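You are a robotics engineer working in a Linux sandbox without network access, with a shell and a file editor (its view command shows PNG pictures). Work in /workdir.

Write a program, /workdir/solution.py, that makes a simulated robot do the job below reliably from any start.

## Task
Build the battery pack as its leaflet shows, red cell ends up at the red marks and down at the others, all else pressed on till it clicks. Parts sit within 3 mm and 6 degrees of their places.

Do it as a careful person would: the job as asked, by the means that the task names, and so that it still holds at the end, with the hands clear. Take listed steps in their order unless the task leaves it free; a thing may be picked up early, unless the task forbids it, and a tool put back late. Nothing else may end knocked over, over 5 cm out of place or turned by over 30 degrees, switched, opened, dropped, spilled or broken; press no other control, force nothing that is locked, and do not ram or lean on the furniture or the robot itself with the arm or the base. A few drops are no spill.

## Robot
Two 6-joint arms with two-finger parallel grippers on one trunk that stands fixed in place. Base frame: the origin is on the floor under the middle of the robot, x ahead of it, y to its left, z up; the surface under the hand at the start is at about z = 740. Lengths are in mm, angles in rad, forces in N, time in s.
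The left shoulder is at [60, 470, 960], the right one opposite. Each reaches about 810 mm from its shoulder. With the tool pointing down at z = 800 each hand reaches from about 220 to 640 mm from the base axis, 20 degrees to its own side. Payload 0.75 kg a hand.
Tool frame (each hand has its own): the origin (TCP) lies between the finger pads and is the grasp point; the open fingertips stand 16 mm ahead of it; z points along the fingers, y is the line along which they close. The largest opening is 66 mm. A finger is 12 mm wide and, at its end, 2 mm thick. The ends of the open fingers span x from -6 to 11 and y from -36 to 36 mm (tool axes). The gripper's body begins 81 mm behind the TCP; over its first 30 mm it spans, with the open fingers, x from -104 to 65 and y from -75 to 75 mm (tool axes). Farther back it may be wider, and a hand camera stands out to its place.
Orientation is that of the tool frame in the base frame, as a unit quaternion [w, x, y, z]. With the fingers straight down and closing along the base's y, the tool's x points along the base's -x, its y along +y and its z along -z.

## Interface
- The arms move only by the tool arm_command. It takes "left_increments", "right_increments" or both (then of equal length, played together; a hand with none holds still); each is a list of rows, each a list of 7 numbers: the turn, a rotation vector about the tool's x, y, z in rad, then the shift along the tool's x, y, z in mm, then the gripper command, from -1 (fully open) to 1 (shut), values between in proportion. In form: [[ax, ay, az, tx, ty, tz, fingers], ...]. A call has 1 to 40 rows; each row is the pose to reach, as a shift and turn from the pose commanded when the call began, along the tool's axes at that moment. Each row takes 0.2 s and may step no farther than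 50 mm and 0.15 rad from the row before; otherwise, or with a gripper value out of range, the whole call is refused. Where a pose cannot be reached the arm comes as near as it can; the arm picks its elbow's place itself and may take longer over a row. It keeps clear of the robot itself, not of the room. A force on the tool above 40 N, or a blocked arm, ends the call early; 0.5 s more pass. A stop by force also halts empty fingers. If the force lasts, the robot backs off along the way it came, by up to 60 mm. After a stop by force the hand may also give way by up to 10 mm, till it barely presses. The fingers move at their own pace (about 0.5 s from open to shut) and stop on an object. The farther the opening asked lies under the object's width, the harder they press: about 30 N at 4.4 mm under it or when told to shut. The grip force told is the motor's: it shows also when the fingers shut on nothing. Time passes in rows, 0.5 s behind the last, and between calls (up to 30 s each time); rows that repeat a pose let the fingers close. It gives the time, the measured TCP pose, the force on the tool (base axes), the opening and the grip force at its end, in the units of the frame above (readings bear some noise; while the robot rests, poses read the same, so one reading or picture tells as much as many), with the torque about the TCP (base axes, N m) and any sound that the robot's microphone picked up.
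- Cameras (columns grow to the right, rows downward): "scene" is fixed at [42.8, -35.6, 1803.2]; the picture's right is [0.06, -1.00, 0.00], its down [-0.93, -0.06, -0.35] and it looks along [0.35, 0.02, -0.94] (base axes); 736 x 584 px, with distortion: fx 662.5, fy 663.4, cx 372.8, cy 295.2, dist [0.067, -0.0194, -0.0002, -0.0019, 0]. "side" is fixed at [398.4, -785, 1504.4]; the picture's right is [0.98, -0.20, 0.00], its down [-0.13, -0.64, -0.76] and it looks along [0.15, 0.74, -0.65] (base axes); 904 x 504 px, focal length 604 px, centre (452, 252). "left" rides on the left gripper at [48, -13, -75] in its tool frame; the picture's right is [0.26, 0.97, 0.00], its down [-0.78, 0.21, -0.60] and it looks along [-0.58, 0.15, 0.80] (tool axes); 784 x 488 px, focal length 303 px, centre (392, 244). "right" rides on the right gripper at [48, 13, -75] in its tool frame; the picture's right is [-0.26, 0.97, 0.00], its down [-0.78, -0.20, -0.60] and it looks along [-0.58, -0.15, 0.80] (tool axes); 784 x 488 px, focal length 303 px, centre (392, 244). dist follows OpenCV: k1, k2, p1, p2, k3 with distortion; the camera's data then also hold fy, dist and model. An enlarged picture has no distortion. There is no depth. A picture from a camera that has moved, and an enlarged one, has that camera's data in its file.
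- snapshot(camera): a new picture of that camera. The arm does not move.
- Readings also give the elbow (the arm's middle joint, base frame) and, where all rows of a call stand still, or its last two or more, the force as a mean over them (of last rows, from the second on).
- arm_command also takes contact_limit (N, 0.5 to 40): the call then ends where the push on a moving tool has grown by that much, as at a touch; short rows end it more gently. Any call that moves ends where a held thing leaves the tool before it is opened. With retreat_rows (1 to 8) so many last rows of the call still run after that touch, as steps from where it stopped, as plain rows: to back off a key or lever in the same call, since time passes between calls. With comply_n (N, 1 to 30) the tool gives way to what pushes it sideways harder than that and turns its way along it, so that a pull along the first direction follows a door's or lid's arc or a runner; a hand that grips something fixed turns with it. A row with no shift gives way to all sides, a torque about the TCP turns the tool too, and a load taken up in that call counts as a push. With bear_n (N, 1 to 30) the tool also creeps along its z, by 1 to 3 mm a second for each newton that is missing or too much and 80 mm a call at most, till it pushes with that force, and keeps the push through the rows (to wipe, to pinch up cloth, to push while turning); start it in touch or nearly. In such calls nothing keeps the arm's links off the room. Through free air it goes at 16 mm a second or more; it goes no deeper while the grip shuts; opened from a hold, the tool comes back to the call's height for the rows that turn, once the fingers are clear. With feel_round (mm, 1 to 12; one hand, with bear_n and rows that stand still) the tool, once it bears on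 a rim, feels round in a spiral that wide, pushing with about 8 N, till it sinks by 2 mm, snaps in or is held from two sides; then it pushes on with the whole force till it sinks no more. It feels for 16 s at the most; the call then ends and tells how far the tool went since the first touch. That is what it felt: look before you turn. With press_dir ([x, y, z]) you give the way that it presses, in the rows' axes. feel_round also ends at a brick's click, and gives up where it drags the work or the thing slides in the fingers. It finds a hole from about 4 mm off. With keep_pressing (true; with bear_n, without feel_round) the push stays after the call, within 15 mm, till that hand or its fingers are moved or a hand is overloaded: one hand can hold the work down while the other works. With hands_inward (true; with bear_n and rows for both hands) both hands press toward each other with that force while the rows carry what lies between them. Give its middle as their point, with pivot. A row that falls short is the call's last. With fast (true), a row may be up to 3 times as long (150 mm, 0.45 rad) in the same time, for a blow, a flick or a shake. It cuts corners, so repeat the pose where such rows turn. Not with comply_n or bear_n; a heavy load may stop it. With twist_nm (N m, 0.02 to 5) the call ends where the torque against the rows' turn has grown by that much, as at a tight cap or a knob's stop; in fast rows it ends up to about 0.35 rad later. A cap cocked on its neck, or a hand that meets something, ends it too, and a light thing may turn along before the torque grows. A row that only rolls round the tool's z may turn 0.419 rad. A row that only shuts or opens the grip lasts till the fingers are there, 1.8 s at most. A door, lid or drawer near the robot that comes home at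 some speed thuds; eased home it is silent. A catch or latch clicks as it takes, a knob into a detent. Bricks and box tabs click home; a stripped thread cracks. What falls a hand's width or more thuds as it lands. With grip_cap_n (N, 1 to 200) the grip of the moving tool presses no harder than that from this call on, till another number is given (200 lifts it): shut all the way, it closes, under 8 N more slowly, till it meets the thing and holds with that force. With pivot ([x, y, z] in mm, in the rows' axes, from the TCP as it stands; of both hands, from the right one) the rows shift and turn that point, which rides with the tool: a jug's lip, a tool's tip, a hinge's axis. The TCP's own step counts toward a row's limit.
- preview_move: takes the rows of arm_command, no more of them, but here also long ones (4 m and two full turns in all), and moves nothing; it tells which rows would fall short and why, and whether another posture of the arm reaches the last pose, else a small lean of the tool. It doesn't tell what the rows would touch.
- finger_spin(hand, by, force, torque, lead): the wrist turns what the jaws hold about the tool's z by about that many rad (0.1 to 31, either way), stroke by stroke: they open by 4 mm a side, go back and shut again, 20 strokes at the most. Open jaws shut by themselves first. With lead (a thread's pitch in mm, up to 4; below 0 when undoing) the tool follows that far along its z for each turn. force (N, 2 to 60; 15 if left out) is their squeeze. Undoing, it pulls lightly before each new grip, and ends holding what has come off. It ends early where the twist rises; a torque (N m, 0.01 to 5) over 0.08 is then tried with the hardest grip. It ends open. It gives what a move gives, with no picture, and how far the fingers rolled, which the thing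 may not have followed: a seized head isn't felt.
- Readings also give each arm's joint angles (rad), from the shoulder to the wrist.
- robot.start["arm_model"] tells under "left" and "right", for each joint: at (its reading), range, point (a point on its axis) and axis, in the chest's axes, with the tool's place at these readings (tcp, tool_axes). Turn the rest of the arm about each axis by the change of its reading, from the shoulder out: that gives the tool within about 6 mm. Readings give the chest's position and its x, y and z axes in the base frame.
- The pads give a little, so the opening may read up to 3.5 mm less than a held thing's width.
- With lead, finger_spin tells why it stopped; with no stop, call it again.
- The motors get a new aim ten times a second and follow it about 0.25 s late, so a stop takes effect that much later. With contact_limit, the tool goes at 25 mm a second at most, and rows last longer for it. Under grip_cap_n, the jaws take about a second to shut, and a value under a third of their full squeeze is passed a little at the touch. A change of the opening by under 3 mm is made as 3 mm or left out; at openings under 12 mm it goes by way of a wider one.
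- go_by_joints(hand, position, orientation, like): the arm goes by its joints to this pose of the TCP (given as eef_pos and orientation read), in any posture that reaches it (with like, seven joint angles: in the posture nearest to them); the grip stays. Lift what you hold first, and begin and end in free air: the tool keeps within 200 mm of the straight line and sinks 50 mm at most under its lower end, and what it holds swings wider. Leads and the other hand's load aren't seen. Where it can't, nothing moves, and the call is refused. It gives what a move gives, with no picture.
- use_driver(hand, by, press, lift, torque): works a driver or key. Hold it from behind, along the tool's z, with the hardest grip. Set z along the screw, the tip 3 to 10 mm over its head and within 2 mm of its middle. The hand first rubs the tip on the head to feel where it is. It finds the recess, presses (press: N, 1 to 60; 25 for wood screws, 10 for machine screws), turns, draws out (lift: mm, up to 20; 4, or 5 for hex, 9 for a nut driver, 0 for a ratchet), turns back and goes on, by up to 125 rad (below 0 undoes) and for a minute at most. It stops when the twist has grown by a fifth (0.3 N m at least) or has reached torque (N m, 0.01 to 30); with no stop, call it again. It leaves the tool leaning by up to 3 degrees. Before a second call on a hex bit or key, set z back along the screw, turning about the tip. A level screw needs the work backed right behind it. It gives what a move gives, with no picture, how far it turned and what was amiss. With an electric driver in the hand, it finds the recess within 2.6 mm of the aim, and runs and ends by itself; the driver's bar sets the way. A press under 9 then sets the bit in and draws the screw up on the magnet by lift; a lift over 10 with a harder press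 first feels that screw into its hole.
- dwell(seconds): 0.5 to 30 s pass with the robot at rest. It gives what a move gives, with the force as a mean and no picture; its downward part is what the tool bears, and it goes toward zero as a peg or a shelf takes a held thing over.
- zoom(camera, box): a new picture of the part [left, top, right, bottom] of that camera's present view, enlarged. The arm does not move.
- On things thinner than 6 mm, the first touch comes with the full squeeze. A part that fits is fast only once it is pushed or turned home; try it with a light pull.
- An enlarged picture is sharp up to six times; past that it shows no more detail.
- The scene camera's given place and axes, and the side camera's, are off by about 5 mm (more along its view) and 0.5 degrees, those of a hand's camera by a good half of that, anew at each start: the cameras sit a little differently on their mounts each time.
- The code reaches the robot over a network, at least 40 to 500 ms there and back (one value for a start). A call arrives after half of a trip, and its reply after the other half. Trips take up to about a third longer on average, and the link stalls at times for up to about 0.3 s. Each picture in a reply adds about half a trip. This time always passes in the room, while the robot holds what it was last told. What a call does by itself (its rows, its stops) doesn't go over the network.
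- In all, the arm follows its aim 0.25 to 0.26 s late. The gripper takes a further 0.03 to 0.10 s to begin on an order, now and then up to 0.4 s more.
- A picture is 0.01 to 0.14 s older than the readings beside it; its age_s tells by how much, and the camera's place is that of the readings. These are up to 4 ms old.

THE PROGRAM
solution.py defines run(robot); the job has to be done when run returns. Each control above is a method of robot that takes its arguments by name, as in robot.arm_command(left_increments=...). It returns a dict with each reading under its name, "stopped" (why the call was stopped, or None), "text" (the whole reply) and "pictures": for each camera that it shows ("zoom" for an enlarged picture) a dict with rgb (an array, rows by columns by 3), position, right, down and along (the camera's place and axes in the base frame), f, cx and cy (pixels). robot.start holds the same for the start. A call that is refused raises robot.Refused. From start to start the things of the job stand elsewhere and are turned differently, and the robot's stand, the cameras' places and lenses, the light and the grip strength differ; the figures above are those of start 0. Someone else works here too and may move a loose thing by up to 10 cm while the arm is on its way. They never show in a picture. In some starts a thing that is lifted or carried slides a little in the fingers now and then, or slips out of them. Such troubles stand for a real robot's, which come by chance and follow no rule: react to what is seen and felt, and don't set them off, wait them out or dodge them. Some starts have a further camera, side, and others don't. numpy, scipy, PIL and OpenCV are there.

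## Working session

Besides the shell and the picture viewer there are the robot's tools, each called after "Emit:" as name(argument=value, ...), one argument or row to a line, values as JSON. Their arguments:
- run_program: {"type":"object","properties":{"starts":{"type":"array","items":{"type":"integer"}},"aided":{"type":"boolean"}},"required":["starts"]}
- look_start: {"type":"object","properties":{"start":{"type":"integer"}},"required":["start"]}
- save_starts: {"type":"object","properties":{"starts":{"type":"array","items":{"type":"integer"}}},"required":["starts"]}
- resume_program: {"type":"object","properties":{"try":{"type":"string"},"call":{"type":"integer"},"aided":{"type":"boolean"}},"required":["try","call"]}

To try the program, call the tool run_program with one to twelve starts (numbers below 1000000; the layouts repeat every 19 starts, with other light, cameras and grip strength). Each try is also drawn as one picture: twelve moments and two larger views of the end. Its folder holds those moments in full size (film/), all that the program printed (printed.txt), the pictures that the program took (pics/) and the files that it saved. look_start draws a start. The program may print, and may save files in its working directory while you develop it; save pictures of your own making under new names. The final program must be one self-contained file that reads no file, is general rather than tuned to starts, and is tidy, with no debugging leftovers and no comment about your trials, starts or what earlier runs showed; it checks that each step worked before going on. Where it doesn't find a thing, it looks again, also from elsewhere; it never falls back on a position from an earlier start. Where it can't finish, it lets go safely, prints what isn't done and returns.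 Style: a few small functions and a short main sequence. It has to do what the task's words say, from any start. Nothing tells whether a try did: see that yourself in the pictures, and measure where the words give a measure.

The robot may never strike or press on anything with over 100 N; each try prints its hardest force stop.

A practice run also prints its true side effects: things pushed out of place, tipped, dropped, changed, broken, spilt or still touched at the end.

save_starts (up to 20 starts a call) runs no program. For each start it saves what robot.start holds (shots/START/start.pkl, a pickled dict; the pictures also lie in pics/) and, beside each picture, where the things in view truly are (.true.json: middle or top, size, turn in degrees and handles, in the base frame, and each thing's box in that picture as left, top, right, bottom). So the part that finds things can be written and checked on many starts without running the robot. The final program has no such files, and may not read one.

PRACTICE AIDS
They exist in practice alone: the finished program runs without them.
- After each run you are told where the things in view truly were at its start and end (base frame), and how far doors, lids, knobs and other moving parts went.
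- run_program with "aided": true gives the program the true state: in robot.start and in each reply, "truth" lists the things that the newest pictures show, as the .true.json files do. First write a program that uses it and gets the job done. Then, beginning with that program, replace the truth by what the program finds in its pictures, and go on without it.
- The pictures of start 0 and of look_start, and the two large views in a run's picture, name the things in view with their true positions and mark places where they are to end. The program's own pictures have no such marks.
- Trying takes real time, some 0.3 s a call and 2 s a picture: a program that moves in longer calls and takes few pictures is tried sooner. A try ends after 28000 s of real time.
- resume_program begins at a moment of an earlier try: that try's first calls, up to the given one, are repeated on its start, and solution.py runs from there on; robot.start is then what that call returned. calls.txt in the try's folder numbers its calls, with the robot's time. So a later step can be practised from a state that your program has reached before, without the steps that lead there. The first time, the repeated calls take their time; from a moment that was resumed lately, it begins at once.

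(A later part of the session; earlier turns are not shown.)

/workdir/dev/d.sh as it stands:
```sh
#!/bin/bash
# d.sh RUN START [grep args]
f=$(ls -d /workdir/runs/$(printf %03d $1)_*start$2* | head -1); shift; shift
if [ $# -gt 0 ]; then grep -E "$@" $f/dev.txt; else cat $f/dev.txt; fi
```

Emit:
run_program(
  starts=[152,153,154,156,159,162,163,164,166,168,169,170],
)

```text
start 152: the program ran to its end; ended at 2061 s after 1456 calls; force stops 0; side effects: none; picture: runs/037_start152/film.png
truly, at the start (base frame, mm): battery cell middle [578.0, 238.0, 783.0], turned -18.0 degrees; battery cell middle [556.0, 90.0, 783.0], turned -90.0 degrees; battery cell middle [473.0, 125.0, 783.0], turned 41.0 degrees; battery cell middle [496.0, 282.0, 783.0], turned -90.0 degrees; battery cell middle [654.0, 114.0, 749.0], turned -85.0 degrees; battery cell middle [466.0, 191.0, 783.0], turned 149.0 degrees; battery cell middle [556.0, 186.0, 783.0], turned -90.0 degrees; battery cell middle [496.0, 90.0, 783.0], turned -90.0 degrees; battery cell middle [556.0, 282.0, 783.0], turned -90.0 degrees; battery cell middle [456.0, 252.0, 783.0], turned -130.0 degrees; protection board middle [466.0, -220.0, 767.0], turned -90.0 degrees; blade fuse middle [605.0, -8.0, 756.0], turned 27.0 degrees; terminal block middle [313.0, 50.0, 765.0], turned 7.0 degrees; charge gauge middle [618.0, 200.0, 759.0], turned -11.0 degrees; battery lid middle [467.0, -336.0, 781.0], turned 4.0 degrees; release button middle [327.0, 94.0, 758.0], turned -164.0 degrees
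truly, at the end (base frame, mm): battery cell middle [497.0, -69.0, 787.0], turned -98.0 degrees; battery cell middle [519.0, -48.0, 787.0], turned -82.0 degrees; battery cell middle [499.0, -26.0, 787.0], turned -33.0 degrees; battery cell middle [521.0, -7.0, 787.0], turned 16.0 degrees; battery cell middle [518.0, -69.0, 787.0], turned -148.0 degrees; battery cell middle [522.0, 14.0, 787.0], turned 42.0 degrees; battery cell middle [498.0, -47.0, 787.0], turned -26.0 degrees; battery cell middle [502.0, 16.0, 787.0], turned -108.0 degrees; battery cell middle [500.0, -6.0, 787.0], turned -12.0 degrees; battery cell middle [520.0, -28.0, 787.0], turned -174.0 degrees; protection board middle [510.0, -27.0, 827.0], turned -93.0 degrees; blade fuse middle [512.0, 7.0, 835.0], turned -93.0 degrees; terminal block middle [510.0, -27.0, 839.0], turned 87.0 degrees; charge gauge middle [508.0, -61.0, 838.0], turned -93.0 degrees; battery lid middle [510.0, -27.0, 825.0], turned -94.0 degrees; release button middle [506.0, -81.0, 853.0], turned -94.0 degrees
setback: the button is gone
setback: the button has slid too far in the fingers

start 153: the program ran to its end; ended at 1977 s after 1350 calls; force stops 0; side effects: none; picture: runs/037_start153/film.png
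truly, at the start (base frame, mm): battery cell middle [556.0, 234.0, 783.0], turned -90.0 degrees; battery cell middle [556.0, 90.0, 783.0], turned -90.0 degrees; battery cell middle [469.0, 125.0, 783.0], turned -57.0 degrees; battery cell middle [496.0, 282.0, 783.0], turned -90.0 degrees; battery cell middle [587.0, 132.0, 783.0], turned -63.0 degrees; battery cell middle [452.0, 174.0, 783.0], turned 129.0 degrees; battery cell middle [556.0, 186.0, 783.0], turned -90.0 degrees; battery cell middle [459.0, 17.0, 783.0], turned 123.0 degrees; battery cell middle [556.0, 282.0, 783.0], turned -90.0 degrees; battery cell middle [433.0, 239.0, 783.0], turned -55.0 degrees; protection board middle [466.0, -220.0, 767.0], turned -90.0 degrees; blade fuse middle [280.0, 21.0, 745.0], turned 42.0 degrees; terminal block middle [381.0, -144.0, 765.0], turned 108.0 degrees; charge gauge middle [391.0, -2.0, 759.0], turned 105.0 degrees; battery lid middle [561.0, -220.0, 781.0], turned -90.0 degrees; release button middle [572.0, 31.0, 758.0], turned 132.0 degrees
truly, at the end (base frame, mm): battery cell middle [500.0, -63.0, 787.0], turned -43.0 degrees; battery cell middle [500.0, -42.0, 787.0], turned -106.0 degrees; battery cell middle [521.0, -21.0, 787.0], turned -123.0 degrees; battery cell middle [500.0, 0.0, 787.0], turned -147.0 degrees; battery cell middle [521.0, -63.0, 787.0], turned -79.0 degrees; battery cell middle [500.0, -21.0, 787.0], turned 178.0 degrees; battery cell middle [521.0, -1.0, 787.0], turned -64.0 degrees; battery cell middle [500.0, 21.0, 787.0], turned 96.0 degrees; battery cell middle [521.0, -43.0, 787.0], turned 149.0 degrees; battery cell middle [521.0, 21.0, 787.0], turned -44.0 degrees; protection board middle [511.0, -21.0,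 827.0], turned -90.0 degrees; blade fuse middle [510.0, 13.0, 835.0], turned 90.0 degrees; terminal block middle [510.0, -21.0, 839.0], turned -90.0 degrees; charge gauge middle [511.0, -55.0, 839.0], turned -91.0 degrees; battery lid middle [511.0, -21.0, 825.0], turned -90.0 degrees; release button middle [511.0, 33.0, 853.0], turned 89.0 degrees
setback: the cell is not in the fingers
setback: the right arm was stopped on its way
setback: the board is not in the fingers

start 154: the program ran to its end; ended at 1748 s after 1383 calls; force stops 0; side effects: none; picture: runs/037_start154/film.png
truly, at the start (base frame, mm): battery cell middle [556.0, 234.0, 783.0], turned -90.0 degrees; battery cell middle [556.0, 90.0, 783.0], turned -90.0 degrees; battery cell middle [449.0, 136.0, 783.0], turned 162.0 degrees; battery cell middle [496.0, 282.0, 783.0], turned -90.0 degrees; battery cell middle [591.0, 123.0, 783.0], turned -40.0 degrees; battery cell middle [519.0, 192.0, 783.0], turned 119.0 degrees; battery cell middle [556.0, 186.0, 783.0], turned -90.0 degrees; battery cell middle [458.0, 80.0, 783.0], turned -149.0 degrees; battery cell middle [556.0, 282.0, 783.0], turned -90.0 degrees; battery cell middle [437.0, 262.0, 783.0], turned 72.0 degrees; protection board middle [466.0, -220.0, 767.0], turned -90.0 degrees; blade fuse middle [590.0, 248.0, 756.0], turned -81.0 degrees; terminal block middle [353.0, 50.0, 765.0], turned -133.0 degrees; charge gauge middle [350.0, 251.0, 759.0], turned -79.0 degrees; battery lid middle [351.0, -334.0, 781.0], turned -18.0 degrees; release button middle [586.0, -17.0, 758.0], turned -122.0 degrees
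truly, at the end (base frame, mm): battery cell middle [501.0, -68.0, 787.0], turned -164.0 degrees; battery cell middle [522.0, -47.0, 787.0], turned -35.0 degrees; battery cell middle [524.0, 15.0, 787.0], turned 76.0 degrees; battery cell middle [523.0, -6.0, 787.0], turned -154.0 degrees; battery cell middle [522.0, -68.0, 787.0], turned -104.0 degrees; battery cell middle [502.0, -26.0, 787.0], turned 144.0 degrees; battery cell middle [502.0, -5.0, 787.0], turned -166.0 degrees; battery cell middle [503.0, 16.0, 787.0], turned -145.0 degrees; battery cell middle [501.0, -47.0, 787.0], turned -177.0 degrees; battery cell middle [523.0, -26.0, 787.0], turned -2.0 degrees; protection board middle [512.0, -26.0, 827.0], turned -91.0 degrees; blade fuse middle [513.0, 8.0, 836.0], turned 89.0 degrees; terminal block middle [512.0, -26.0, 839.0], turned -91.0 degrees; charge gauge middle [511.0, -60.0, 839.0], turned -91.0 degrees; battery lid middle [512.0, -26.0, 825.0], turned -93.0 degrees; release button middle [510.0, -80.0, 853.0], turned -93.0 degrees
setback: the fuse is out of reach

start 156: the program ran to its end; ended at 2066 s after 1370 calls; force stops 0; side effects: none; picture: runs/037_start156/film.png
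truly, at the start (base frame, mm): battery cell middle [556.0, 234.0, 783.0], turned -90.0 degrees; battery cell middle [556.0, 90.0, 783.0], turned -90.0 degrees; battery cell middle [496.0, 138.0, 783.0], turned -90.0 degrees; battery cell middle [496.0, 282.0, 783.0], turned -90.0 degrees; battery cell middle [556.0, 138.0, 783.0], turned -90.0 degrees; battery cell middle [520.0, 190.0, 783.0], turned -99.0 degrees; battery cell middle [556.0, 186.0, 783.0], turned -90.0 degrees; battery cell middle [396.0, 111.0, 783.0], turned -160.0 degrees; battery cell middle [556.0, 282.0, 783.0], turned -90.0 degrees; battery cell middle [459.0, 207.0, 783.0], turned -36.0 degrees; protection board middle [466.0, -220.0, 767.0], turned -90.0 degrees; blade fuse middle [614.0, 24.0, 756.0], turned 88.0 degrees; terminal block middle [433.0, -55.0, 765.0], turned -140.0 degrees; charge gauge middle [429.0, 19.0, 759.0], turned 40.0 degrees; battery lid middle [544.0, -290.0, 781.0], turned -76.0 degrees; release button middle [338.0, -310.0, 758.0], turned -121.0 degrees
truly, at the end (base frame, mm): battery cell middle [528.0, -25.0, 787.0], turned -175.0 degrees; battery cell middle [510.0, -2.0, 787.0], turned -152.0 degrees; battery cell middle [507.0, -22.0, 787.0], turned -31.0 degrees; battery cell middle [530.0, -4.0, 787.0], turned -30.0 degrees; battery cell middle [533.0, 17.0, 787.0], turned -174.0 degrees; battery cell middle [503.0, -64.0, 787.0], turned 149.0 degrees; battery cell middle [526.0, -45.0, 787.0], turned -39.0 degrees; battery cell middle [512.0, 19.0, 787.0], turned -169.0 degrees; battery cell middle [505.0, -43.0, 787.0], turned -20.0 degrees; battery cell middle [524.0, -66.0, 787.0], turned -152.0 degrees; protection board middle [518.0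, -23.0, 827.0], turned -96.0 degrees; blade fuse middle [522.0, 11.0, 835.0], turned 85.0 degrees; terminal block middle [518.0, -23.0, 840.0], turned -97.0 degrees; charge gauge middle [514.0, -57.0, 838.0], turned -97.0 degrees; battery lid middle [518.0, -23.0, 825.0], turned -97.0 degrees; release button middle [511.0, -77.0, 853.0], turned -96.0 degrees
setback: the cell is not in the fingers

start 159: the program ran to its end; ended at 398 s after 294 calls; force stops 0; side effects: none; picture: runs/037_start159/film.png
truly, at the start (base frame, mm): battery cell middle [609.0, 176.0, 783.0], turned -105.0 degrees; battery cell middle [556.0, 40.0, 783.0], turned -90.0 degrees; battery cell middle [449.0, 67.0, 783.0], turned -149.0 degrees; battery cell middle [496.0, 232.0, 783.0], turned -90.0 degrees; battery cell middle [580.0, 74.0, 783.0], turned 168.0 degrees; battery cell middle [521.0, 154.0, 783.0], turned -95.0 degrees; battery cell middle [556.0, 136.0, 783.0], turned -90.0 degrees; battery cell middle [486.0, 17.0, 783.0], turned -57.0 degrees; battery cell middle [556.0, 232.0, 783.0], turned -90.0 degrees; battery cell middle [453.0, 169.0, 783.0], turned 176.0 degrees; protection board middle [466.0, -270.0, 767.0], turned -90.0 degrees; blade fuse middle [600.0, 230.0, 756.0], turned 52.0 degrees; terminal block middle [398.0, -35.0, 765.0], turned -95.0 degrees; charge gauge middle [454.0, 104.0, 759.0], turned -72.0 degrees; battery lid middle [573.0, -273.0, 781.0], turned -74.0 degrees; release button middle [367.0, -83.0, 758.0], turned -138.0 degrees
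truly, at the end (base frame, mm): battery cell middle [609.0, 176.0, 783.0], turned -105.0 degrees; battery cell middle [556.0, 40.0, 783.0], turned -90.0 degrees; battery cell middle [449.0, 67.0, 783.0], turned -149.0 degrees; battery cell middle [496.0, 232.0, 783.0], turned -90.0 degrees; battery cell middle [580.0, 74.0, 783.0], turned 168.0 degrees; battery cell middle [521.0, 154.0, 783.0], turned -95.0 degrees; battery cell middle [556.0, 136.0, 783.0], turned -90.0 degrees; battery cell middle [486.0, 17.0, 783.0], turned -57.0 degrees; battery cell middle [556.0, 232.0, 783.0], turned -90.0 degrees; battery cell middle [453.0, 169.0, 783.0], turned 176.0 degrees; protection board middle [466.0, -270.0, 767.0], turned -90.0 degrees; blade fuse middle [600.0, 230.0, 756.0], turned 52.0 degrees; terminal block middle [398.0, -35.0, 765.0], turned -95.0 degrees; charge gauge middle [454.0, 104.0, 759.0], turned -72.0 degrees; battery lid middle [573.0, -273.0, 781.0], turned -74.0 degrees; release button middle [367.0, -83.0, 758.0], turned -138.0 degrees
setback: the right camera's views of the holder disagree
setback: the right camera's views of the holder disagree
setback: the right camera's views of the holder disagree
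setback: the right camera's views of the holder disagree
not done: cell, cell, cell, cell, cell, cell, cell, cell, cell, cell, board, fuse, terminal block, gauge, lid, button, button

start 162: the program ran to its end; ended at 2381 s after 1959 calls; force stops 0; side effects: none; picture: runs/037_start162/film.png
truly, at the start (base frame, mm): battery cell middle [530.0, 231.0, 783.0], turned 2.0 degrees; battery cell middle [556.0, 90.0, 783.0], turned -90.0 degrees; battery cell middle [496.0, 138.0, 783.0], turned -90.0 degrees; battery cell middle [496.0, 282.0, 783.0], turned -90.0 degrees; battery cell middle [556.0, 138.0, 783.0], turned -90.0 degrees; battery cell middle [461.0, 176.0, 783.0], turned 93.0 degrees; battery cell middle [556.0, 186.0, 783.0], turned -90.0 degrees; battery cell middle [410.0, 29.0, 783.0], turned -68.0 degrees; battery cell middle [556.0, 282.0, 783.0], turned -90.0 degrees; battery cell middle [496.0, 234.0, 783.0], turned -90.0 degrees; protection board middle [466.0, -220.0, 767.0], turned -90.0 degrees; blade fuse middle [412.0, 359.0, 745.0], turned -6.0 degrees; terminal block middle [329.0, 58.0, 765.0], turned -1.0 degrees; charge gauge middle [580.0, -28.0, 759.0], turned -118.0 degrees; battery lid middle [398.0, -56.0, 781.0], turned 166.0 degrees; release button middle [611.0, -91.0, 758.0], turned -81.0 degrees
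truly, at the end (base frame, mm): battery cell middle [499.0, -93.0, 787.0], turned 56.0 degrees; battery cell middle [520.0, -72.0, 787.0], turned -144.0 degrees; battery cell middle [520.0, -51.0, 787.0], turned -167.0 degrees; battery cell middle [499.0, -30.0, 787.0], turned -15.0 degrees; battery cell middle [519.0, -93.0, 787.0], turned 169.0 degrees; battery cell middle [499.0, -51.0, 787.0], turned -48.0 degrees; battery cell middle [499.0, -72.0, 787.0], turned -147.0 degrees; battery cell middle [499.0, -9.0, 787.0], turned -56.0 degrees; battery cell middle [520.0, -30.0, 787.0], turned -23.0 degrees; battery cell middle [520.0, -9.0, 787.0], turned -64.0 degrees; protection board middle [509.0, -51.0, 827.0], turned -90.0 degrees; blade fuse middle [509.0, -17.0, 835.0], turned 89.0 degrees; terminal block middle [509.0, -51.0, 839.0], turned 90.0 degrees; charge gauge middle [509.0, -85.0, 839.0], turned -90.0 degrees; battery lid middle [509.0, -51.0, 825.0], turned -91.0 degrees; release button middle [509.0, -105.0, 853.0], turned -91.0 degrees
setback: the cell is not in the fingers
setback: the board is not in the fingers
setback: the gauge is not seen over its place
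setback: the fingers do not get down to the gauge
setback: the fingers do not get down to the button
setback: the button has slid too far in the fingers
setback: the button is not seen clearly
setback: the button is not seen over its place

start 163: the program ran to its end; ended at 1784 s after 1311 calls; force stops 0; side effects: none; picture: runs/037_start163/film.png
truly, at the start (base frame, mm): battery cell middle [531.0, 247.0, 783.0], turned -58.0 degrees; battery cell middle [556.0, 90.0, 783.0], turned -90.0 degrees; battery cell middle [440.0, 115.0, 783.0], turned -18.0 degrees; battery cell middle [496.0, 282.0, 783.0], turned -90.0 degrees; battery cell middle [530.0, 128.0, 783.0], turned -10.0 degrees; battery cell middle [398.0, 198.0, 783.0], turned 75.0 degrees; battery cell middle [556.0, 186.0, 783.0], turned -90.0 degrees; battery cell middle [414.0, 48.0, 783.0], turned 41.0 degrees; battery cell middle [556.0, 282.0, 783.0], turned -90.0 degrees; battery cell middle [459.0, 265.0, 783.0], turned 135.0 degrees; protection board middle [466.0, -220.0, 767.0], turned -90.0 degrees; blade fuse middle [572.0, -19.0, 756.0], turned -136.0 degrees; terminal block middle [357.0, 278.0, 765.0], turned -103.0 degrees; charge gauge middle [609.0, -11.0, 759.0], turned -34.0 degrees; battery lid middle [561.0, -220.0, 781.0], turned -90.0 degrees; release button middle [351.0, -263.0, 758.0], turned 173.0 degrees
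truly, at the end (base frame, mm): battery cell middle [517.0, -67.0, 787.0], turned -150.0 degrees; battery cell middle [519.0, -47.0, 787.0], turned -148.0 degrees; battery cell middle [496.0, -67.0, 787.0], turned 54.0 degrees; battery cell middle [500.0, -4.0, 787.0], turned -28.0 degrees; battery cell middle [499.0, -25.0, 787.0], turned 14.0 degrees; battery cell middle [522.0, 16.0, 787.0], turned 97.0 degrees; battery cell middle [498.0, -46.0, 787.0], turned -37.0 degrees; battery cell middle [501.0, 17.0, 787.0], turned 5.0 degrees; battery cell middle [521.0, -5.0, 787.0], turned -37.0 degrees; battery cell middle [520.0, -26.0, 787.0], turned 145.0 degrees; protection board middle [510.0, -25.0, 827.0], turned -93.0 degrees; blade fuse middle [511.0, 9.0, 835.0], turned 87.0 degrees; terminal block middle [509.0, -25.0, 839.0], turned -93.0 degrees; charge gauge middle [507.0, -59.0, 839.0], turned -94.0 degrees; battery lid middle [510.0, -25.0, 825.0], turned -94.0 degrees; release button middle [513.0, 29.0, 853.0], turned -94.0 degrees

start 164: the program ran to its end; ended at 2085 s after 1382 calls; force stops 0; side effects: none; picture: runs/037_start164/film.png
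truly, at the start (base frame, mm): battery cell middle [612.0, 217.0, 783.0], turned -18.0 degrees; battery cell middle [556.0, 90.0, 783.0], turned -90.0 degrees; battery cell middle [463.0, 149.0, 783.0], turned 34.0 degrees; battery cell middle [496.0, 282.0, 783.0], turned -90.0 degrees; battery cell middle [595.0, 116.0, 783.0], turned 28.0 degrees; battery cell middle [465.0, 199.0, 783.0], turned -16.0 degrees; battery cell middle [556.0, 186.0, 783.0], turned -90.0 degrees; battery cell middle [428.0, 89.0, 783.0], turned -177.0 degrees; battery cell middle [556.0, 282.0, 783.0], turned -90.0 degrees; battery cell middle [496.0, 234.0, 783.0], turned -90.0 degrees; protection board middle [466.0, -220.0, 767.0], turned -90.0 degrees; blade fuse middle [322.0, -62.0, 756.0], turned -90.0 degrees; terminal block middle [313.0, 26.0, 765.0], turned 151.0 degrees; charge gauge middle [616.0, 286.0, 759.0], turned 18.0 degrees; battery lid middle [540.0, -305.0, 781.0], turned 86.0 degrees; release button middle [444.0, -59.0, 758.0], turned -160.0 degrees
truly, at the end (base frame, mm): battery cell middle [505.0, -70.0, 787.0], turned -114.0 degrees; battery cell middle [527.0, -50.0, 787.0], turned -155.0 degrees; battery cell middle [530.0, 13.0, 787.0], turned -88.0 degrees; battery cell middle [529.0, -8.0, 787.0], turned 2.0 degrees; battery cell middle [526.0, -71.0, 787.0], turned -36.0 degrees; battery cell middle [528.0, -29.0, 787.0], turned -104.0 degrees; battery cell middle [506.0, -49.0, 787.0], turned -59.0 degrees; battery cell middle [508.0, 14.0, 787.0], turned -176.0 degrees; battery cell middle [508.0, -7.0, 787.0], turned -14.0 degrees; battery cell middle [507.0, -29.0, 787.0], turned -4.0 degrees; protection board middle [517.0, -29.0,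 827.0], turned -92.0 degrees; blade fuse middle [519.0, 5.0, 835.0], turned 89.0 degrees; terminal block middle [517.0, -29.0, 839.0], turned 88.0 degrees; charge gauge middle [516.0, -63.0, 838.0], turned -93.0 degrees; battery lid middle [517.0, -29.0, 825.0], turned -93.0 degrees; release button middle [520.0, 25.0, 853.0], turned 87.0 degrees
setback: the lid is not where it was

start 166: the program ran to its end; ended at 2046 s after 1440 calls; force stops 0; side effects: none; picture: runs/037_start166/film.png
truly, at the start (base frame, mm): battery cell middle [602.0, 216.0, 783.0], turned -122.0 degrees; battery cell middle [556.0, 90.0, 783.0], turned -90.0 degrees; battery cell middle [435.0, 134.0, 783.0], turned -75.0 degrees; battery cell middle [496.0, 282.0, 783.0], turned -90.0 degrees; battery cell middle [579.0, 151.0, 783.0], turned -33.0 degrees; battery cell middle [496.0, 186.0, 783.0], turned -90.0 degrees; battery cell middle [556.0, 186.0, 783.0], turned -90.0 degrees; battery cell middle [462.0, 72.0, 783.0], turned 159.0 degrees; battery cell middle [556.0, 282.0, 783.0], turned -90.0 degrees; battery cell middle [471.0, 226.0, 783.0], turned 25.0 degrees; protection board middle [466.0, -220.0, 767.0], turned -90.0 degrees; blade fuse middle [610.0, 18.0, 756.0], turned 59.0 degrees; terminal block middle [597.0, 263.0, 765.0], turned -9.0 degrees; charge gauge middle [464.0, 280.0, 759.0], turned 22.0 degrees; battery lid middle [325.0, -161.0, 781.0], turned 74.0 degrees; release button middle [399.0, -156.0, 758.0], turned -17.0 degrees
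truly, at the end (base frame, mm): battery cell middle [508.0, -22.0, 787.0], turned -68.0 degrees; battery cell middle [508.0, 0.0, 787.0], turned -118.0 degrees; battery cell middle [530.0, 20.0, 787.0], turned -157.0 degrees; battery cell middle [507.0, -42.0, 787.0], turned -149.0 degrees; battery cell middle [529.0, -22.0, 787.0], turned -106.0 degrees; battery cell middle [528.0, -64.0, 787.0], turned -86.0 degrees; battery cell middle [529.0, -1.0, 787.0], turned -162.0 degrees; battery cell middle [509.0, 20.0, 787.0], turned 160.0 degrees; battery cell middle [528.0, -42.0, 787.0], turned -58.0 degrees; battery cell middle [507.0, -63.0, 787.0], turned 40.0 degrees; protection board middle [518.0, -22.0, 827.0], turned -91.0 degrees; blade fuse middle [519.0, 12.0, 835.0], turned 89.0 degrees; terminal block middle [518.0, -22.0, 839.0], turned -91.0 degrees; charge gauge middle [518.0, -56.0, 838.0], turned -92.0 degrees; battery lid middle [518.0, -22.0, 825.0], turned -92.0 degrees; release button middle [520.0, 32.0, 853.0], turned -91.0 degrees
setback: the holder is not in the fingers
setback: the cell is not in the fingers
setback: the button is gone

start 168: the program ran to its end; ended at 1400 s after 1182 calls; force stops 0; side effects: none; picture: runs/037_start168/film.png
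truly, at the start (base frame, mm): battery cell middle [585.0, 236.0, 783.0], turned 125.0 degrees; battery cell middle [556.0, 90.0, 783.0], turned -90.0 degrees; battery cell middle [455.0, 121.0, 783.0], turned -69.0 degrees; battery cell middle [496.0, 282.0, 783.0], turned -90.0 degrees; battery cell middle [556.0, 138.0, 783.0], turned -90.0 degrees; battery cell middle [496.0, 186.0, 783.0], turned -90.0 degrees; battery cell middle [556.0, 186.0, 783.0], turned -90.0 degrees; battery cell middle [384.0, 52.0, 783.0], turned 10.0 degrees; battery cell middle [556.0, 282.0, 783.0], turned -90.0 degrees; battery cell middle [429.0, 217.0, 783.0], turned 167.0 degrees; protection board middle [466.0, -220.0, 767.0], turned -90.0 degrees; blade fuse middle [404.0, -103.0, 756.0], turned 28.0 degrees; terminal block middle [450.0, -98.0, 765.0], turned 89.0 degrees; charge gauge middle [317.0, 43.0, 759.0], turned 83.0 degrees; battery lid middle [594.0, -255.0, 781.0], turned 81.0 degrees; release button middle [303.0, 120.0, 758.0], turned 164.0 degrees
truly, at the end (base frame, mm): battery cell middle [501.0, -27.0, 787.0], turned 49.0 degrees; battery cell middle [500.0, -47.0, 787.0], turned -89.0 degrees; battery cell middle [523.0, 15.0, 787.0], turned -153.0 degrees; battery cell middle [522.0, -6.0, 787.0], turned -180.0 degrees; battery cell middle [521.0, -69.0, 787.0], turned -159.0 degrees; battery cell middle [522.0, -27.0, 787.0], turned -65.0 degrees; battery cell middle [502.0, -6.0, 787.0], turned -145.0 degrees; battery cell middle [502.0, 15.0, 787.0], turned 32.0 degrees; battery cell middle [521.0, -48.0, 787.0], turned -53.0 degrees; battery cell middle [500.0, -69.0, 787.0], turned 96.0 degrees; protection board middle [511.0, -27.0, 827.0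], turned -92.0 degrees; blade fuse middle [512.0, 7.0, 835.0], turned 90.0 degrees; terminal block middle [511.0, -27.0, 839.0], turned 88.0 degrees; charge gauge middle [510.0, -61.0, 839.0], turned -94.0 degrees; battery lid middle [511.0, -27.0, 825.0], turned -92.0 degrees; release button middle [509.0, -81.0, 853.0], turned -93.0 degrees

start 169: the program ran to its end; ended at 1519 s after 1225 calls; force stops 0; side effects: none; picture: runs/037_start169/film.png
truly, at the start (base frame, mm): battery cell middle [556.0, 234.0, 783.0], turned -90.0 degrees; battery cell middle [556.0, 90.0, 783.0], turned -90.0 degrees; battery cell middle [461.0, 168.0, 783.0], turned 98.0 degrees; battery cell middle [496.0, 282.0, 783.0], turned -90.0 degrees; battery cell middle [556.0, 138.0, 783.0], turned -90.0 degrees; battery cell middle [496.0, 186.0, 783.0], turned -90.0 degrees; battery cell middle [556.0, 186.0, 783.0], turned -90.0 degrees; battery cell middle [504.0, 58.0, 783.0], turned 171.0 degrees; battery cell middle [556.0, 282.0, 783.0], turned -90.0 degrees; battery cell middle [385.0, 234.0, 783.0], turned 131.0 degrees; protection board middle [466.0, -220.0, 767.0], turned -90.0 degrees; blade fuse middle [368.0, 183.0, 756.0], turned 23.0 degrees; terminal block middle [451.0, 88.0, 765.0], turned 129.0 degrees; charge gauge middle [574.0, 30.0, 759.0], turned 122.0 degrees; battery lid middle [572.0, -299.0, 781.0], turned -87.0 degrees; release button middle [422.0, -220.0, 758.0], turned 11.0 degrees
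truly, at the end (base frame, mm): battery cell middle [503.0, -25.0, 787.0], turned -43.0 degrees; battery cell middle [524.0, -47.0, 787.0], turned -40.0 degrees; battery cell middle [503.0, -67.0, 787.0], turned 178.0 degrees; battery cell middle [504.0, -4.0, 787.0], turned 27.0 degrees; battery cell middle [524.0, -67.0, 787.0], turned -169.0 degrees; battery cell middle [504.0, 17.0, 787.0], turned 33.0 degrees; battery cell middle [503.0, -46.0, 787.0], turned -34.0 degrees; battery cell middle [524.0, -25.0, 787.0], turned -164.0 degrees; battery cell middle [525.0, -4.0, 787.0], turned -11.0 degrees; battery cell middle [525.0, 17.0, 787.0], turned -168.0 degrees; protection board middle [514.0, -26.0, 827.0], turned -90.0 degrees; blade fuse middle [514.0, 8.0, 835.0], turned 89.0 degrees; terminal block middle [514.0, -26.0, 839.0], turned 90.0 degrees; charge gauge middle [514.0, -60.0, 839.0], turned -91.0 degrees; battery lid middle [514.0, -26.0, 825.0], turned -92.0 degrees; release button middle [516.0, 28.0, 853.0], turned -91.0 degrees

start 170: the program ran to its end; ended at 1968 s after 1460 calls; force stops 0; side effects: none; picture: runs/037_start170/film.png
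truly, at the start (base frame, mm): battery cell middle [598.0, 234.0, 783.0], turned 97.0 degrees; battery cell middle [556.0, 90.0, 783.0], turned -90.0 degrees; battery cell middle [496.0, 138.0, 783.0], turned -90.0 degrees; battery cell middle [496.0, 282.0, 783.0], turned -90.0 degrees; battery cell middle [595.0, 123.0, 783.0], turned 138.0 degrees; battery cell middle [496.0, 186.0, 783.0], turned -90.0 degrees; battery cell middle [556.0, 186.0, 783.0], turned -90.0 degrees; battery cell middle [424.0, 38.0, 783.0], turned 118.0 degrees; battery cell middle [556.0, 282.0, 783.0], turned -90.0 degrees; battery cell middle [432.0, 207.0, 783.0], turned -134.0 degrees; protection board middle [466.0, -220.0, 767.0], turned -90.0 degrees; blade fuse middle [366.0, -136.0, 756.0], turned -6.0 degrees; terminal block middle [329.0, 130.0, 765.0], turned 59.0 degrees; charge gauge middle [603.0, 171.0, 759.0], turned -87.0 degrees; battery lid middle [354.0, -54.0, 781.0], turned 150.0 degrees; release button middle [328.0, -146.0, 758.0], turned -108.0 degrees
truly, at the end (base frame, mm): battery cell middle [520.0, -28.0, 787.0], turned 2.0 degrees; battery cell middle [500.0, -6.0, 787.0], turned -48.0 degrees; battery cell middle [499.0, -27.0, 787.0], turned -71.0 degrees; battery cell middle [521.0, -7.0, 787.0], turned -44.0 degrees; battery cell middle [519.0, -70.0, 787.0], turned 83.0 degrees; battery cell middle [521.0, 14.0, 787.0], turned -95.0 degrees; battery cell middle [519.0, -49.0, 787.0], turned -179.0 degrees; battery cell middle [500.0, 15.0, 787.0], turned 65.0 degrees; battery cell middle [498.0, -48.0, 787.0], turned -34.0 degrees; battery cell middle [498.0, -69.0, 787.0], turned 109.0 degrees; protection board middle [510.0, -27.0, 827.0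], turned -92.0 degrees; blade fuse middle [510.0, 7.0, 835.0], turned 89.0 degrees; terminal block middle [509.0, -27.0, 839.0], turned 88.0 degrees; charge gauge middle [509.0, -61.0, 838.0], turned -94.0 degrees; battery lid middle [510.0, -27.0, 825.0], turned -91.0 degrees; release button middle [508.0, -81.0, 853.0], turned -92.0 degrees
setback: the lid does not go home
```

```bash
cd /workdir/dev
for s in 152 153 154 156 162 163 164 166 168 169 170; do echo -n "$s: built $(bash d.sh 37 $s BUILT | wc -l) snaps $(bash d.sh 37 $s 'heard.*snap' | wc -l) other: $(bash d.sh 37 $s 'heard' | grep -v snap | awk '{print $NF}' | tr '\n' ' '); "; done; echo; cat ../runs/037_start159/dev.txt | cut -c1-200; grep -h CALIBRATED ../runs/03[5-7]_*/dev.txt | cut -c1-200 | head -40; ls *.py | tr '\n' ' '
```

```text
152: built 17 snaps 7 other: ; 153: built 17 snaps 7 other: ; 154: built 17 snaps 7 other: ; 156: built 17 snaps 7 other: ; 162: built 17 snaps 7 other: ; 163: built 17 snaps 7 other: ; 164: built 17 snaps 7 other: ; 166: built 17 snaps 7 other: ; 168: built 17 snaps 7 other: ; 169: built 17 snaps 7 other: ; 170: built 17 snaps 7 other: ; 
78 103s calibrate SETBACK the right camera's views of the holder disagree
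78 103s get_ready SETBACK the right camera's views of the holder disagree
150 202s calibrate SETBACK the right camera's views of the holder disagree
150 202s get_ready SETBACK the right camera's views of the holder disagree
222 301s calibrate SETBACK the right camera's views of the holder disagree
222 301s get_ready SETBACK the right camera's views of the holder disagree
294 398s calibrate SETBACK the right camera's views of the holder disagree
294 398s get_ready SETBACK the right camera's views of the holder disagree
79 93s CALIBRATED [-1.8 -0.4  0.3  2.1  2.4  0.7 -0.2 -0.1 -0.  -0.8  1.7  1.8] [ 1.8  0.5 -0.4 -2.2 -2.4 -1.9 -0.1  0.2  0.1  2.6  1.4 -2.8] [  0.    0.  -88.7] [512.  -22.2 751. ]
76 105s CALIBRATED [ 0.2  0.1  0.  -0.1  1.1  0.9  0.3  0.1  0.1 -2.3 -0.6 -0.6] [ 0.4  0.1 -0.2 -0.8  1.3  3.   0.2  0.2  0.2  1.3 -0.2 -0.1] [ -0.   -0.  -90.1] [505.1 -30.2 751. ]
80 89s CALIBRATED [-0.1 -0.2  0.2  1.4 -0.5 -4.8  0.2 -0.1 -0.1  5.2  1.2  4.3] [-0.5  0.1 -0.1  0.2  1.1  3.3  0.1 -0.1  0.1 -3.6 -1.6 -0.9] [ -0.   -0.  -90.2] [509.6 -32.2 751. ]
79 91s CALIBRATED [ 0.5  0.4 -0.6 -1.4  1.5  2.3  0.1 -0.  -0.1  0.3  0.1 -4.6] [-0.7 -0.1  0.   2.7  0.7 -0.9 -0.1  0.   0.  -0.2  2.  -5.1] [  0.    0.  -89.9] [507.1 -28.4 751. ]
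76 110s CALIBRATED [-0.5  0.1 -0.2  1.4  0.8 -1.4  0.2 -0.2 -0.1  1.8  2.2 -1.9] [ 0.7  0.   0.1 -1.2 -0.9  1.8  0.1  0.1  0.1  1.8  3.7  0. ] [  0.    0.  -89.7] [510.  -28.7 751. ]
83 99s CALIBRATED [ 0.2 -0.1  0.3  0.9  0.4 -0.3  0.   0.1  0.1  0.1 -0.8  2.9] [ 0.4  0.6 -0.5 -2.   3.5 -1.1 -0.1 -0.3 -0.3  4.9  2.1 -1.7] [ -0.   -0.  -90.6] [503.  -84.3 751. ]
83 100s CALIBRATED [ 1.8  0.5 -0.6 -3.5 -1.   3.5 -0.3  0.  -0.  -1.8 -0.9  1.1] [-1.3 -0.4  0.4  2.4  0.8  0.1 -0.1 -0.2 -0.2  1.1  0.4 -1.9] [ -0.   -0.  -90.8] [511.   17.7 751. ]
76 87s CALIBRATED [-0.7 -0.1  0.1  2.3 -0.3 -3.1 -0.1  0.1  0.1 -0.5  0.6 -2.1] [ 0.9  0.3 -0.2 -2.5 -0.1  0.5  0.1  0.1  0.1 -1.4  1.1 -1.7] [  0.    0.  -89.7] [511.  -31.2 751. ]
157 188s CALIBRATED [ 0.2  0.2 -0.2 -1.5 -0.4 -1.3 -0.1  0.1  0.1  0.9 -1.1 -0.7] [-2.2 -0.6  0.6  6.5 -1.5  0.  -0.1  0.1  0.   0.3  1.1  4.8] [  0.    0.  -89.8] [515.5 -26.3 751. ]
77 126s CALIBRATED [ 1.9  0.1  0.  -5.  -0.5  3.  -0.   0.  -0.   0.6 -3.6 -3.7] [ 0.9 -0.   0.3 -2.1 -0.3 -0.3  0.1 -0.1 -0.1 -1.8  2.9  1.9] [  0.   0. -90.] [509.2 -29.7 751. ]
76 95s CALIBRATED [ 0.6  0.5 -0.3 -3.2  2.7 -1.4 -0.2  0.1  0.1  3.5  0.  -1.2] [ 0.6 -0.   0.4 -0.8  0.4 -3.8 -0.   0.1 -0.   1.3  1.5 -1.2] [  0.    0.  -89.6] [505.4 -26.3 751. ]
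80 104s CALIBRATED [-1.5  0.2 -0.7  4.   0.7  1.7  0.1 -0.1 -0.1 -0.4  1.5  5.3] [-0.7  0.1  0.   1.7 -1.2 -2.2 -0.1 -0.1 -0.1 -1.1 -4.3  5.1] [  0.    0.  -89.8] [514.4 -29.9 751. ]
84 103s CALIBRATED [ 0.2 -0.1  0.3  0.9  0.4 -0.3  0.   0.1  0.1 -0.  -0.9  3. ] [ 0.4  0.5 -0.5 -2.1  3.4 -1.2 -0.1 -0.3 -0.3  4.9  1.6 -1.4] [ -0.   -0.  -90.6] [503.1 -84.3 751. ]
79 93s CALIBRATED [-1.9 -0.3  0.3  2.1  2.4  0.4  0.1 -0.3 -0.2  0.1 -2.3  0.3] [ 1.9  0.3 -0.2 -2.2 -2.5 -2.  -0.2  0.3  0.1  1.4 -0.5 -3.8] [  0.    0.  -88.7] [512.3 -22.  751. ]
73 94s CALIBRATED [-0.2 -0.2  0.2  1.4 -0.5 -5.1  0.3  0.   0.1  0.7  1.2  1.6] [-0.4  0.1 -0.1  0.2  1.1  3.4 -0.3  0.1  0.1  0.4  1.2 -2.3] [ -0.   -0.  -90.2] [509.7 -33.1 751. ]
77 96s CALIBRATED [ 0.3  0.2 -0.4 -1.5  1.4  1.8  0.3  0.2  0.1 -1.7  0.2 -5.9] [-0.8 -0.2  0.   2.7  0.7 -0.5 -0.2  0.  -0.   1.7  0.9 -3.7] [ -0.   -0.  -90.1] [509.2 -28.6 751. ]
77 134s CALIBRATED [-0.7 -0.  -0.1  1.3  0.7 -1.1 -0.2 -0.1 -0.1  0.5  0.6  0.1] [ 0.6 -0.   0.1 -1.1 -0.9  1.9  0.1  0.1  0.1  0.4  0.2  0.7] [  0.    0.  -89.5] [511.8 -29.  751. ]
79 105s CALIBRATED [ 0.1 -0.1  0.4  1.   0.4 -0.5 -0.2 -0.  -0.   0.8 -2.1  1. ] [ 0.4  0.5 -0.5 -2.   3.4 -1.1 -0.4  0.3  0.2 -1.9 -0.8 -0.7] [ -0.   -0.  -90.5] [503.9 -83.7 751. ]
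78 122s CALIBRATED [-0.9  0.2 -0.  -0.7  0.9 -1.  -0.3  0.1  0.   0.8 -0.1  3.7] [ 0.4  0.2 -0.5  1.7 -3.  -2.3  0.5  0.  -0.1  3.9  3.9  1.4] [  0.    0.  -89.4] [516.9 -20.8 751. ]
73 95s CALIBRATED [ 1.7  0.6 -0.5 -3.4 -1.   3.5 -0.2  0.1  0.   0.8  0.9 -1.5] [-1.2 -0.4  0.5  2.4  0.8 -0.1  0.1 -0.4 -0.3  2.3 -0.2  2.4] [ -0.   -0.  -90.9] [511.2  17.8 751. ]
77 115s CALIBRATED [-0.6 -0.2  0.2  2.3 -0.3 -3.  -0.1 -0.   0.  -0.9 -0.3  3.7] [ 0.8  0.3 -0.2 -2.5 -0.1  0.9  0.4  0.2  0.2 -1.6  0.3  4.5] [  0.    0.  -89.8] [510.5 -31.5 751. ]
77 104s CALIBRATED [ 0.8  0.6 -0.3 -3.2  2.8 -1.3 -0.1  0.1  0.1  0.1  1.4 -1.8] [ 0.7 -0.1  0.5 -0.7  0.4 -3.5 -0.  -0.1 -0.2  2.7  3.  -4.9] [  0.    0.  -89.7] [503.5 -26.5 751. ]
76 102s CALIBRATED [ 0.4  0.2 -0.  -1.7  0.9 -0.8  0.2  0.1  0.1 -0.1 -0.5 -3.3] [-0.9 -0.1  0.   3.4  0.7  2.5 -0.2 -0.1 -0.   1.1 -1.4  1.1] [  0.    0.  -89.9] [507.3 -27.9 751. ]
81 97s CALIBRATED [-1.  -0.   0.   3.8 -0.2 -1.9  0.2 -0.2 -0.1 -1.1 -2.1 -2. ] [-0.4  0.  -0.1  0.2  1.2 -0.1  0.   0.2  0.1  0.2 -1.5 -1.9] [ -0.   -0.  -90.4] [508.7 -34.  751. ]
75 111s CALIBRATED [-1.8 -0.4  0.4  2.1  2.4  0.6 -0.3 -0.1 -0.1 -0.6 -0.1 -1. ] [ 1.7  0.5 -0.3 -2.2 -2.4 -2.2 -0.  -0.1 -0.2  1.4  0.3  6.8] [  0.    0.  -88.7] [512.4 -22.3 751. ]
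73 111s CALIBRATED [ 0.2  0.   0.1 -0.1  1.1  1.   0.1 -0.1 -0.1 -0.4  1.3  1.7] [ 0.2  0.  -0.1 -0.8  1.3  2.4 -0.2 -0.2 -0.1 -0.4  0.3 -1.5] [ -0.   -0.  -90.1] [506.6 -30.5 751. ]
77 99s CALIBRATED [-0.3 -0.1  0.1  1.4 -0.5 -5.   0.1  0.1  0.2 -2.2 -0.4 -2.2] [-0.4  0.1 -0.   0.2  1.1  3.6 -0.  -0.1 -0.   2.2 -1.2 -1.3] [ -0.   -0.  -90.3] [509.9 -33.1 751. ]
80 122s CALIBRATED [-0.7  0.  -0.2  1.3  0.8 -1.6  0.1  0.1  0.1  0.4 -0.8 -9.1] [ 0.6  0.1 -0.  -1.1 -0.8  1.9  0.3 -0.1 -0.  -0.8 -0.  -0.9] [  0.    0.  -89.7] [511.7 -28.7 751. ]
84 100s CALIBRATED [ 0.   0.3 -0.3 -1.6 -0.4 -1.8  0.1 -0.2 -0.1  0.7  0.6 -0.9] [-2.3 -0.8  0.7  6.5 -1.5  0.3 -0.1  0.1  0.1  0.7 -2.5 -3.4] [  0.    0.  -89.7] [517.2 -25.4 751. ]
83 112s CALIBRATED [ 2.1  0.2 -0.1 -5.  -0.5  2.8 -0.1  0.3  0.2 -0.3  2.2  2.1] [ 0.8 -0.   0.3 -2.1 -0.3 -0.2  0.1 -0.2 -0.1 -1.5  2.5 -4.2] [ -0.   -0.  -90.2] [508.8 -30.1 751. ]
76 117s CALIBRATED [-0.5  0.1 -0.4  1.2  1.3  3.5  0.3  0.2  0.1  0.3 -1.4 -3.1] [ 0.4 -0.   0.3 -0.4 -0.4 -2.5  0.2 -0.2 -0.1 -3.  -0.6  1.1] [  0.    0.  -89.4] [509.1 -28.7 751. ]
81 116s CALIBRATED [-1.4  0.2 -0.8  3.9  0.7  1.9  0.3  0.4  0.2 -1.1  1.  -5. ] [-0.8 -0.1  0.2  1.6 -1.3 -2.4  0.1 -0.3 -0.2 -2.1 -1.1  1.4] [  0.    0.  -89.9] [514.7 -30.2 751. ]
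79 92s CALIBRATED [-0.  -0.1  0.   1.  -0.5  0.   0.2  0.1  0.1  0.   1.9  2. ] [ 0.9  0.3 -0.3 -2.8  0.4  0.3 -0.3  0.   0.   0.8  1.4 -1.1] [ -0.  -0. -90.] [510.2 -32.7 751. ]
78 96s CALIBRATED [-1.1 -0.1  0.1  3.8 -0.2 -2.1  0.2 -0.3 -0.2  1.1 -2.6 -1.7] [-0.3 -0.1  0.   0.1  1.2  0.5 -0.1 -0.  -0.   1.3 -1.4  1.4] [ -0.   -0.  -90.4] [509.1 -33.8 751. ]
80 104s CALIBRATED [ 0.6  0.1 -0.2 -1.2 -0.1 -1.1 -0.2 -0.1 -0.  -3.4  0.2  4.9] [ 1.1  0.4 -0.6 -2.8  0.1 -0.2 -0.1  0.  -0.   3.7 -1.4 -8.5] [  0.    0.  -89.9] [510.6 -29.7 751. ]
an6.py an6b.py an6c.py b1.py b2.py c1.py c2.py c3.py c4.py c5.py c6.py c7.py c8.py c9.py e1.py e10.py e11.py e12.py e13.py e14.py e15.py e16.py e17.py e2.py e3.py e4.py e5.py e6.py e7.py e8.py e9.py ed.py g.py g2.py h1.py h2.py h3.py head.py k1.py k2.py kin.py lib.py m.py mc.py mont.py o.py opt.py opt2.py opt3.py p1.py p2.py p3.py p4.py p5.py p6.py p7.py p8.py par.py pl.py q1.py q2.py q3.py q4.py q5.py q6.py qs.py r1.py r2.py r3.py r4.py r5.py r6.py r7.py r8.py r9.py rp.py s1.py s2.py s3.py s4.py s5.py s6.py s7.py s8.py sg.py st1.py sv.py t1.py t2.py t3.py t4.py t5.py tr.py u1.py u2.py u3.py u4.py u5.py u6.py u7.py u8.py v1.py v2.py v3.py v4.py v5.py v6.py v7.py v8.py w1.py w2.py w3.py w4.py w5.py x0.py x1.py x10.py x11.py x12.py x13.py x14.py x15.py x16.py x17.py x18.py x19.py x2.py x3.py x4.py x5.py x6.py x7.py x8.py x9.py 
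```

```bash
cd /workdir; wc -l src/*.py; ls runs | tail -20; sed -n '/^def calibration_poses/,$p' src/e_arm.py
```

```text
  157 src/a_geom.py
  192 src/b_fit.py
  121 src/c_parts.py
  235 src/d_scene.py
  366 src/e_arm.py
  138 src/f_plan.py
  280 src/g_job.py
  311 src/h_work.py
 1800 total
036_start137
036_start138
036_start139
036_start141
036_start142
036_start146
036_start148
036_start150
037_start152
037_start153
037_start154
037_start156
037_start159
037_start162
037_start163
037_start164
037_start166
037_start168
037_start169
037_start170
def calibration_poses(arm, point, heights, count=8):
    """Poses that look at a point with the wrist turned in many ways."""
    poses = np.array([facing(point, arm.heading(point) + a * DEG, lean * DEG, roll * DEG, distance) for a, lean, roll, distance
                      in itertools.product((-50, -25, 0, 25, 50), (20, 35, 50, 65), range(0, 360, 45), (130, 170, 220))])
    poses = poses[(arm.ease(poses) > .2) & (clearance(poses, HAND, grown(heights, 25)) > 25)]
    joints = arm.inverse(poses)[0] * [1, 1, 1, 1, 2, 1]
    chosen = [joints[:, 5].argmin()]
    while len(chosen) < count:
        chosen.append(norm(joints[:, None] - joints[chosen], axis=2).min(1).argmax())
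    return poses[sorted(chosen, key=lambda i: joints[i, 5])]


class Shot:
    """Where one picture shows the holder, as seen from the camera."""

    def __init__(self, arm, holder):
        self.arm, self.view, self.q = arm, arm.look(holder.middle(), 75), arm.joints()
        turned = [holder.T @ pose(Z * a * DEG) for a in range(-8, 9, 2)]
        self.measure(sweep([self.view], HOLDER.shape, turned, 50, 5, self.view.T[:3, :2].T), (4, 3, 2, 1.5, 1, .6, .4))

    def measure(self, guesses, reaches):
        loose = spread(6, 20)
        T, self.quality, info = best_fit(refine([self.view], HOLDER.shape, G, G, loose, reaches) for G in guesses)
        self.seen = inv(self.view.T) @ T
        self.weight = np.linalg.cholesky(inv(inv(info + loose) + inv(spread(.12, .12)))).T

    def miss(self, T):
        return twist(inv(self.arm.camera(self.view.picture, self.q) @ self.seen) @ T)

    def look_again(self, T):
        self.view.T = self.arm.camera(self.view.picture, self.q)
        self.measure([T, self.view.T @ self.seen], (1.5, 1, .6, .4))


def calibrate(arms, holder, heights):
    """Find each arm's joint and camera errors, and the holder's true pose, from many views of the holder."""
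    shots = []
    for arm in arms:
        for T in calibration_poses(arm, holder.middle(), heights):
            arm.travel(T, heights)
            shots.append(Shot(arm, holder))
        arm.travel(arm.home, heights)
    first, x = level(holder.T), np.zeros(27)
    sigma = np.r_[np.tile(np.r_[np.array([.6, .6, .6, 2, 2, 2.5, .3, .3, .3]) * DEG, 2.5, 2.5, 5], 2), 2 * DEG, 15, 15]

    def residuals(x):
        arms[0].errors, arms[1].errors, (yaw, dx, dy) = np.split(x * sigma, [12, 24])
        holder.T = first @ pose(Z * yaw, (dx, dy, 0))
        return np.concatenate([shot.weight @ shot.miss(holder.T) for shot in shots if shot.quality > .5] + [x])

    for loss in ("linear", "soft_l1", "soft_l1"):
        x = least_squares(residuals, x, loss=loss, f_scale=2, max_nfev=50).x
        residuals(x)
        for shot in shots:
            shot.look_again(holder.T)
    for arm in arms:
        if sum(shot.arm is arm and shot.quality > .5 and norm(shot.miss(holder.T)[3:]) < 2 for shot in shots) < 6:
            arms[0].errors = arms[1].errors = np.zeros(12)
            raise Setback(f"the {arm.hand} camera's views of the holder disagree")
```

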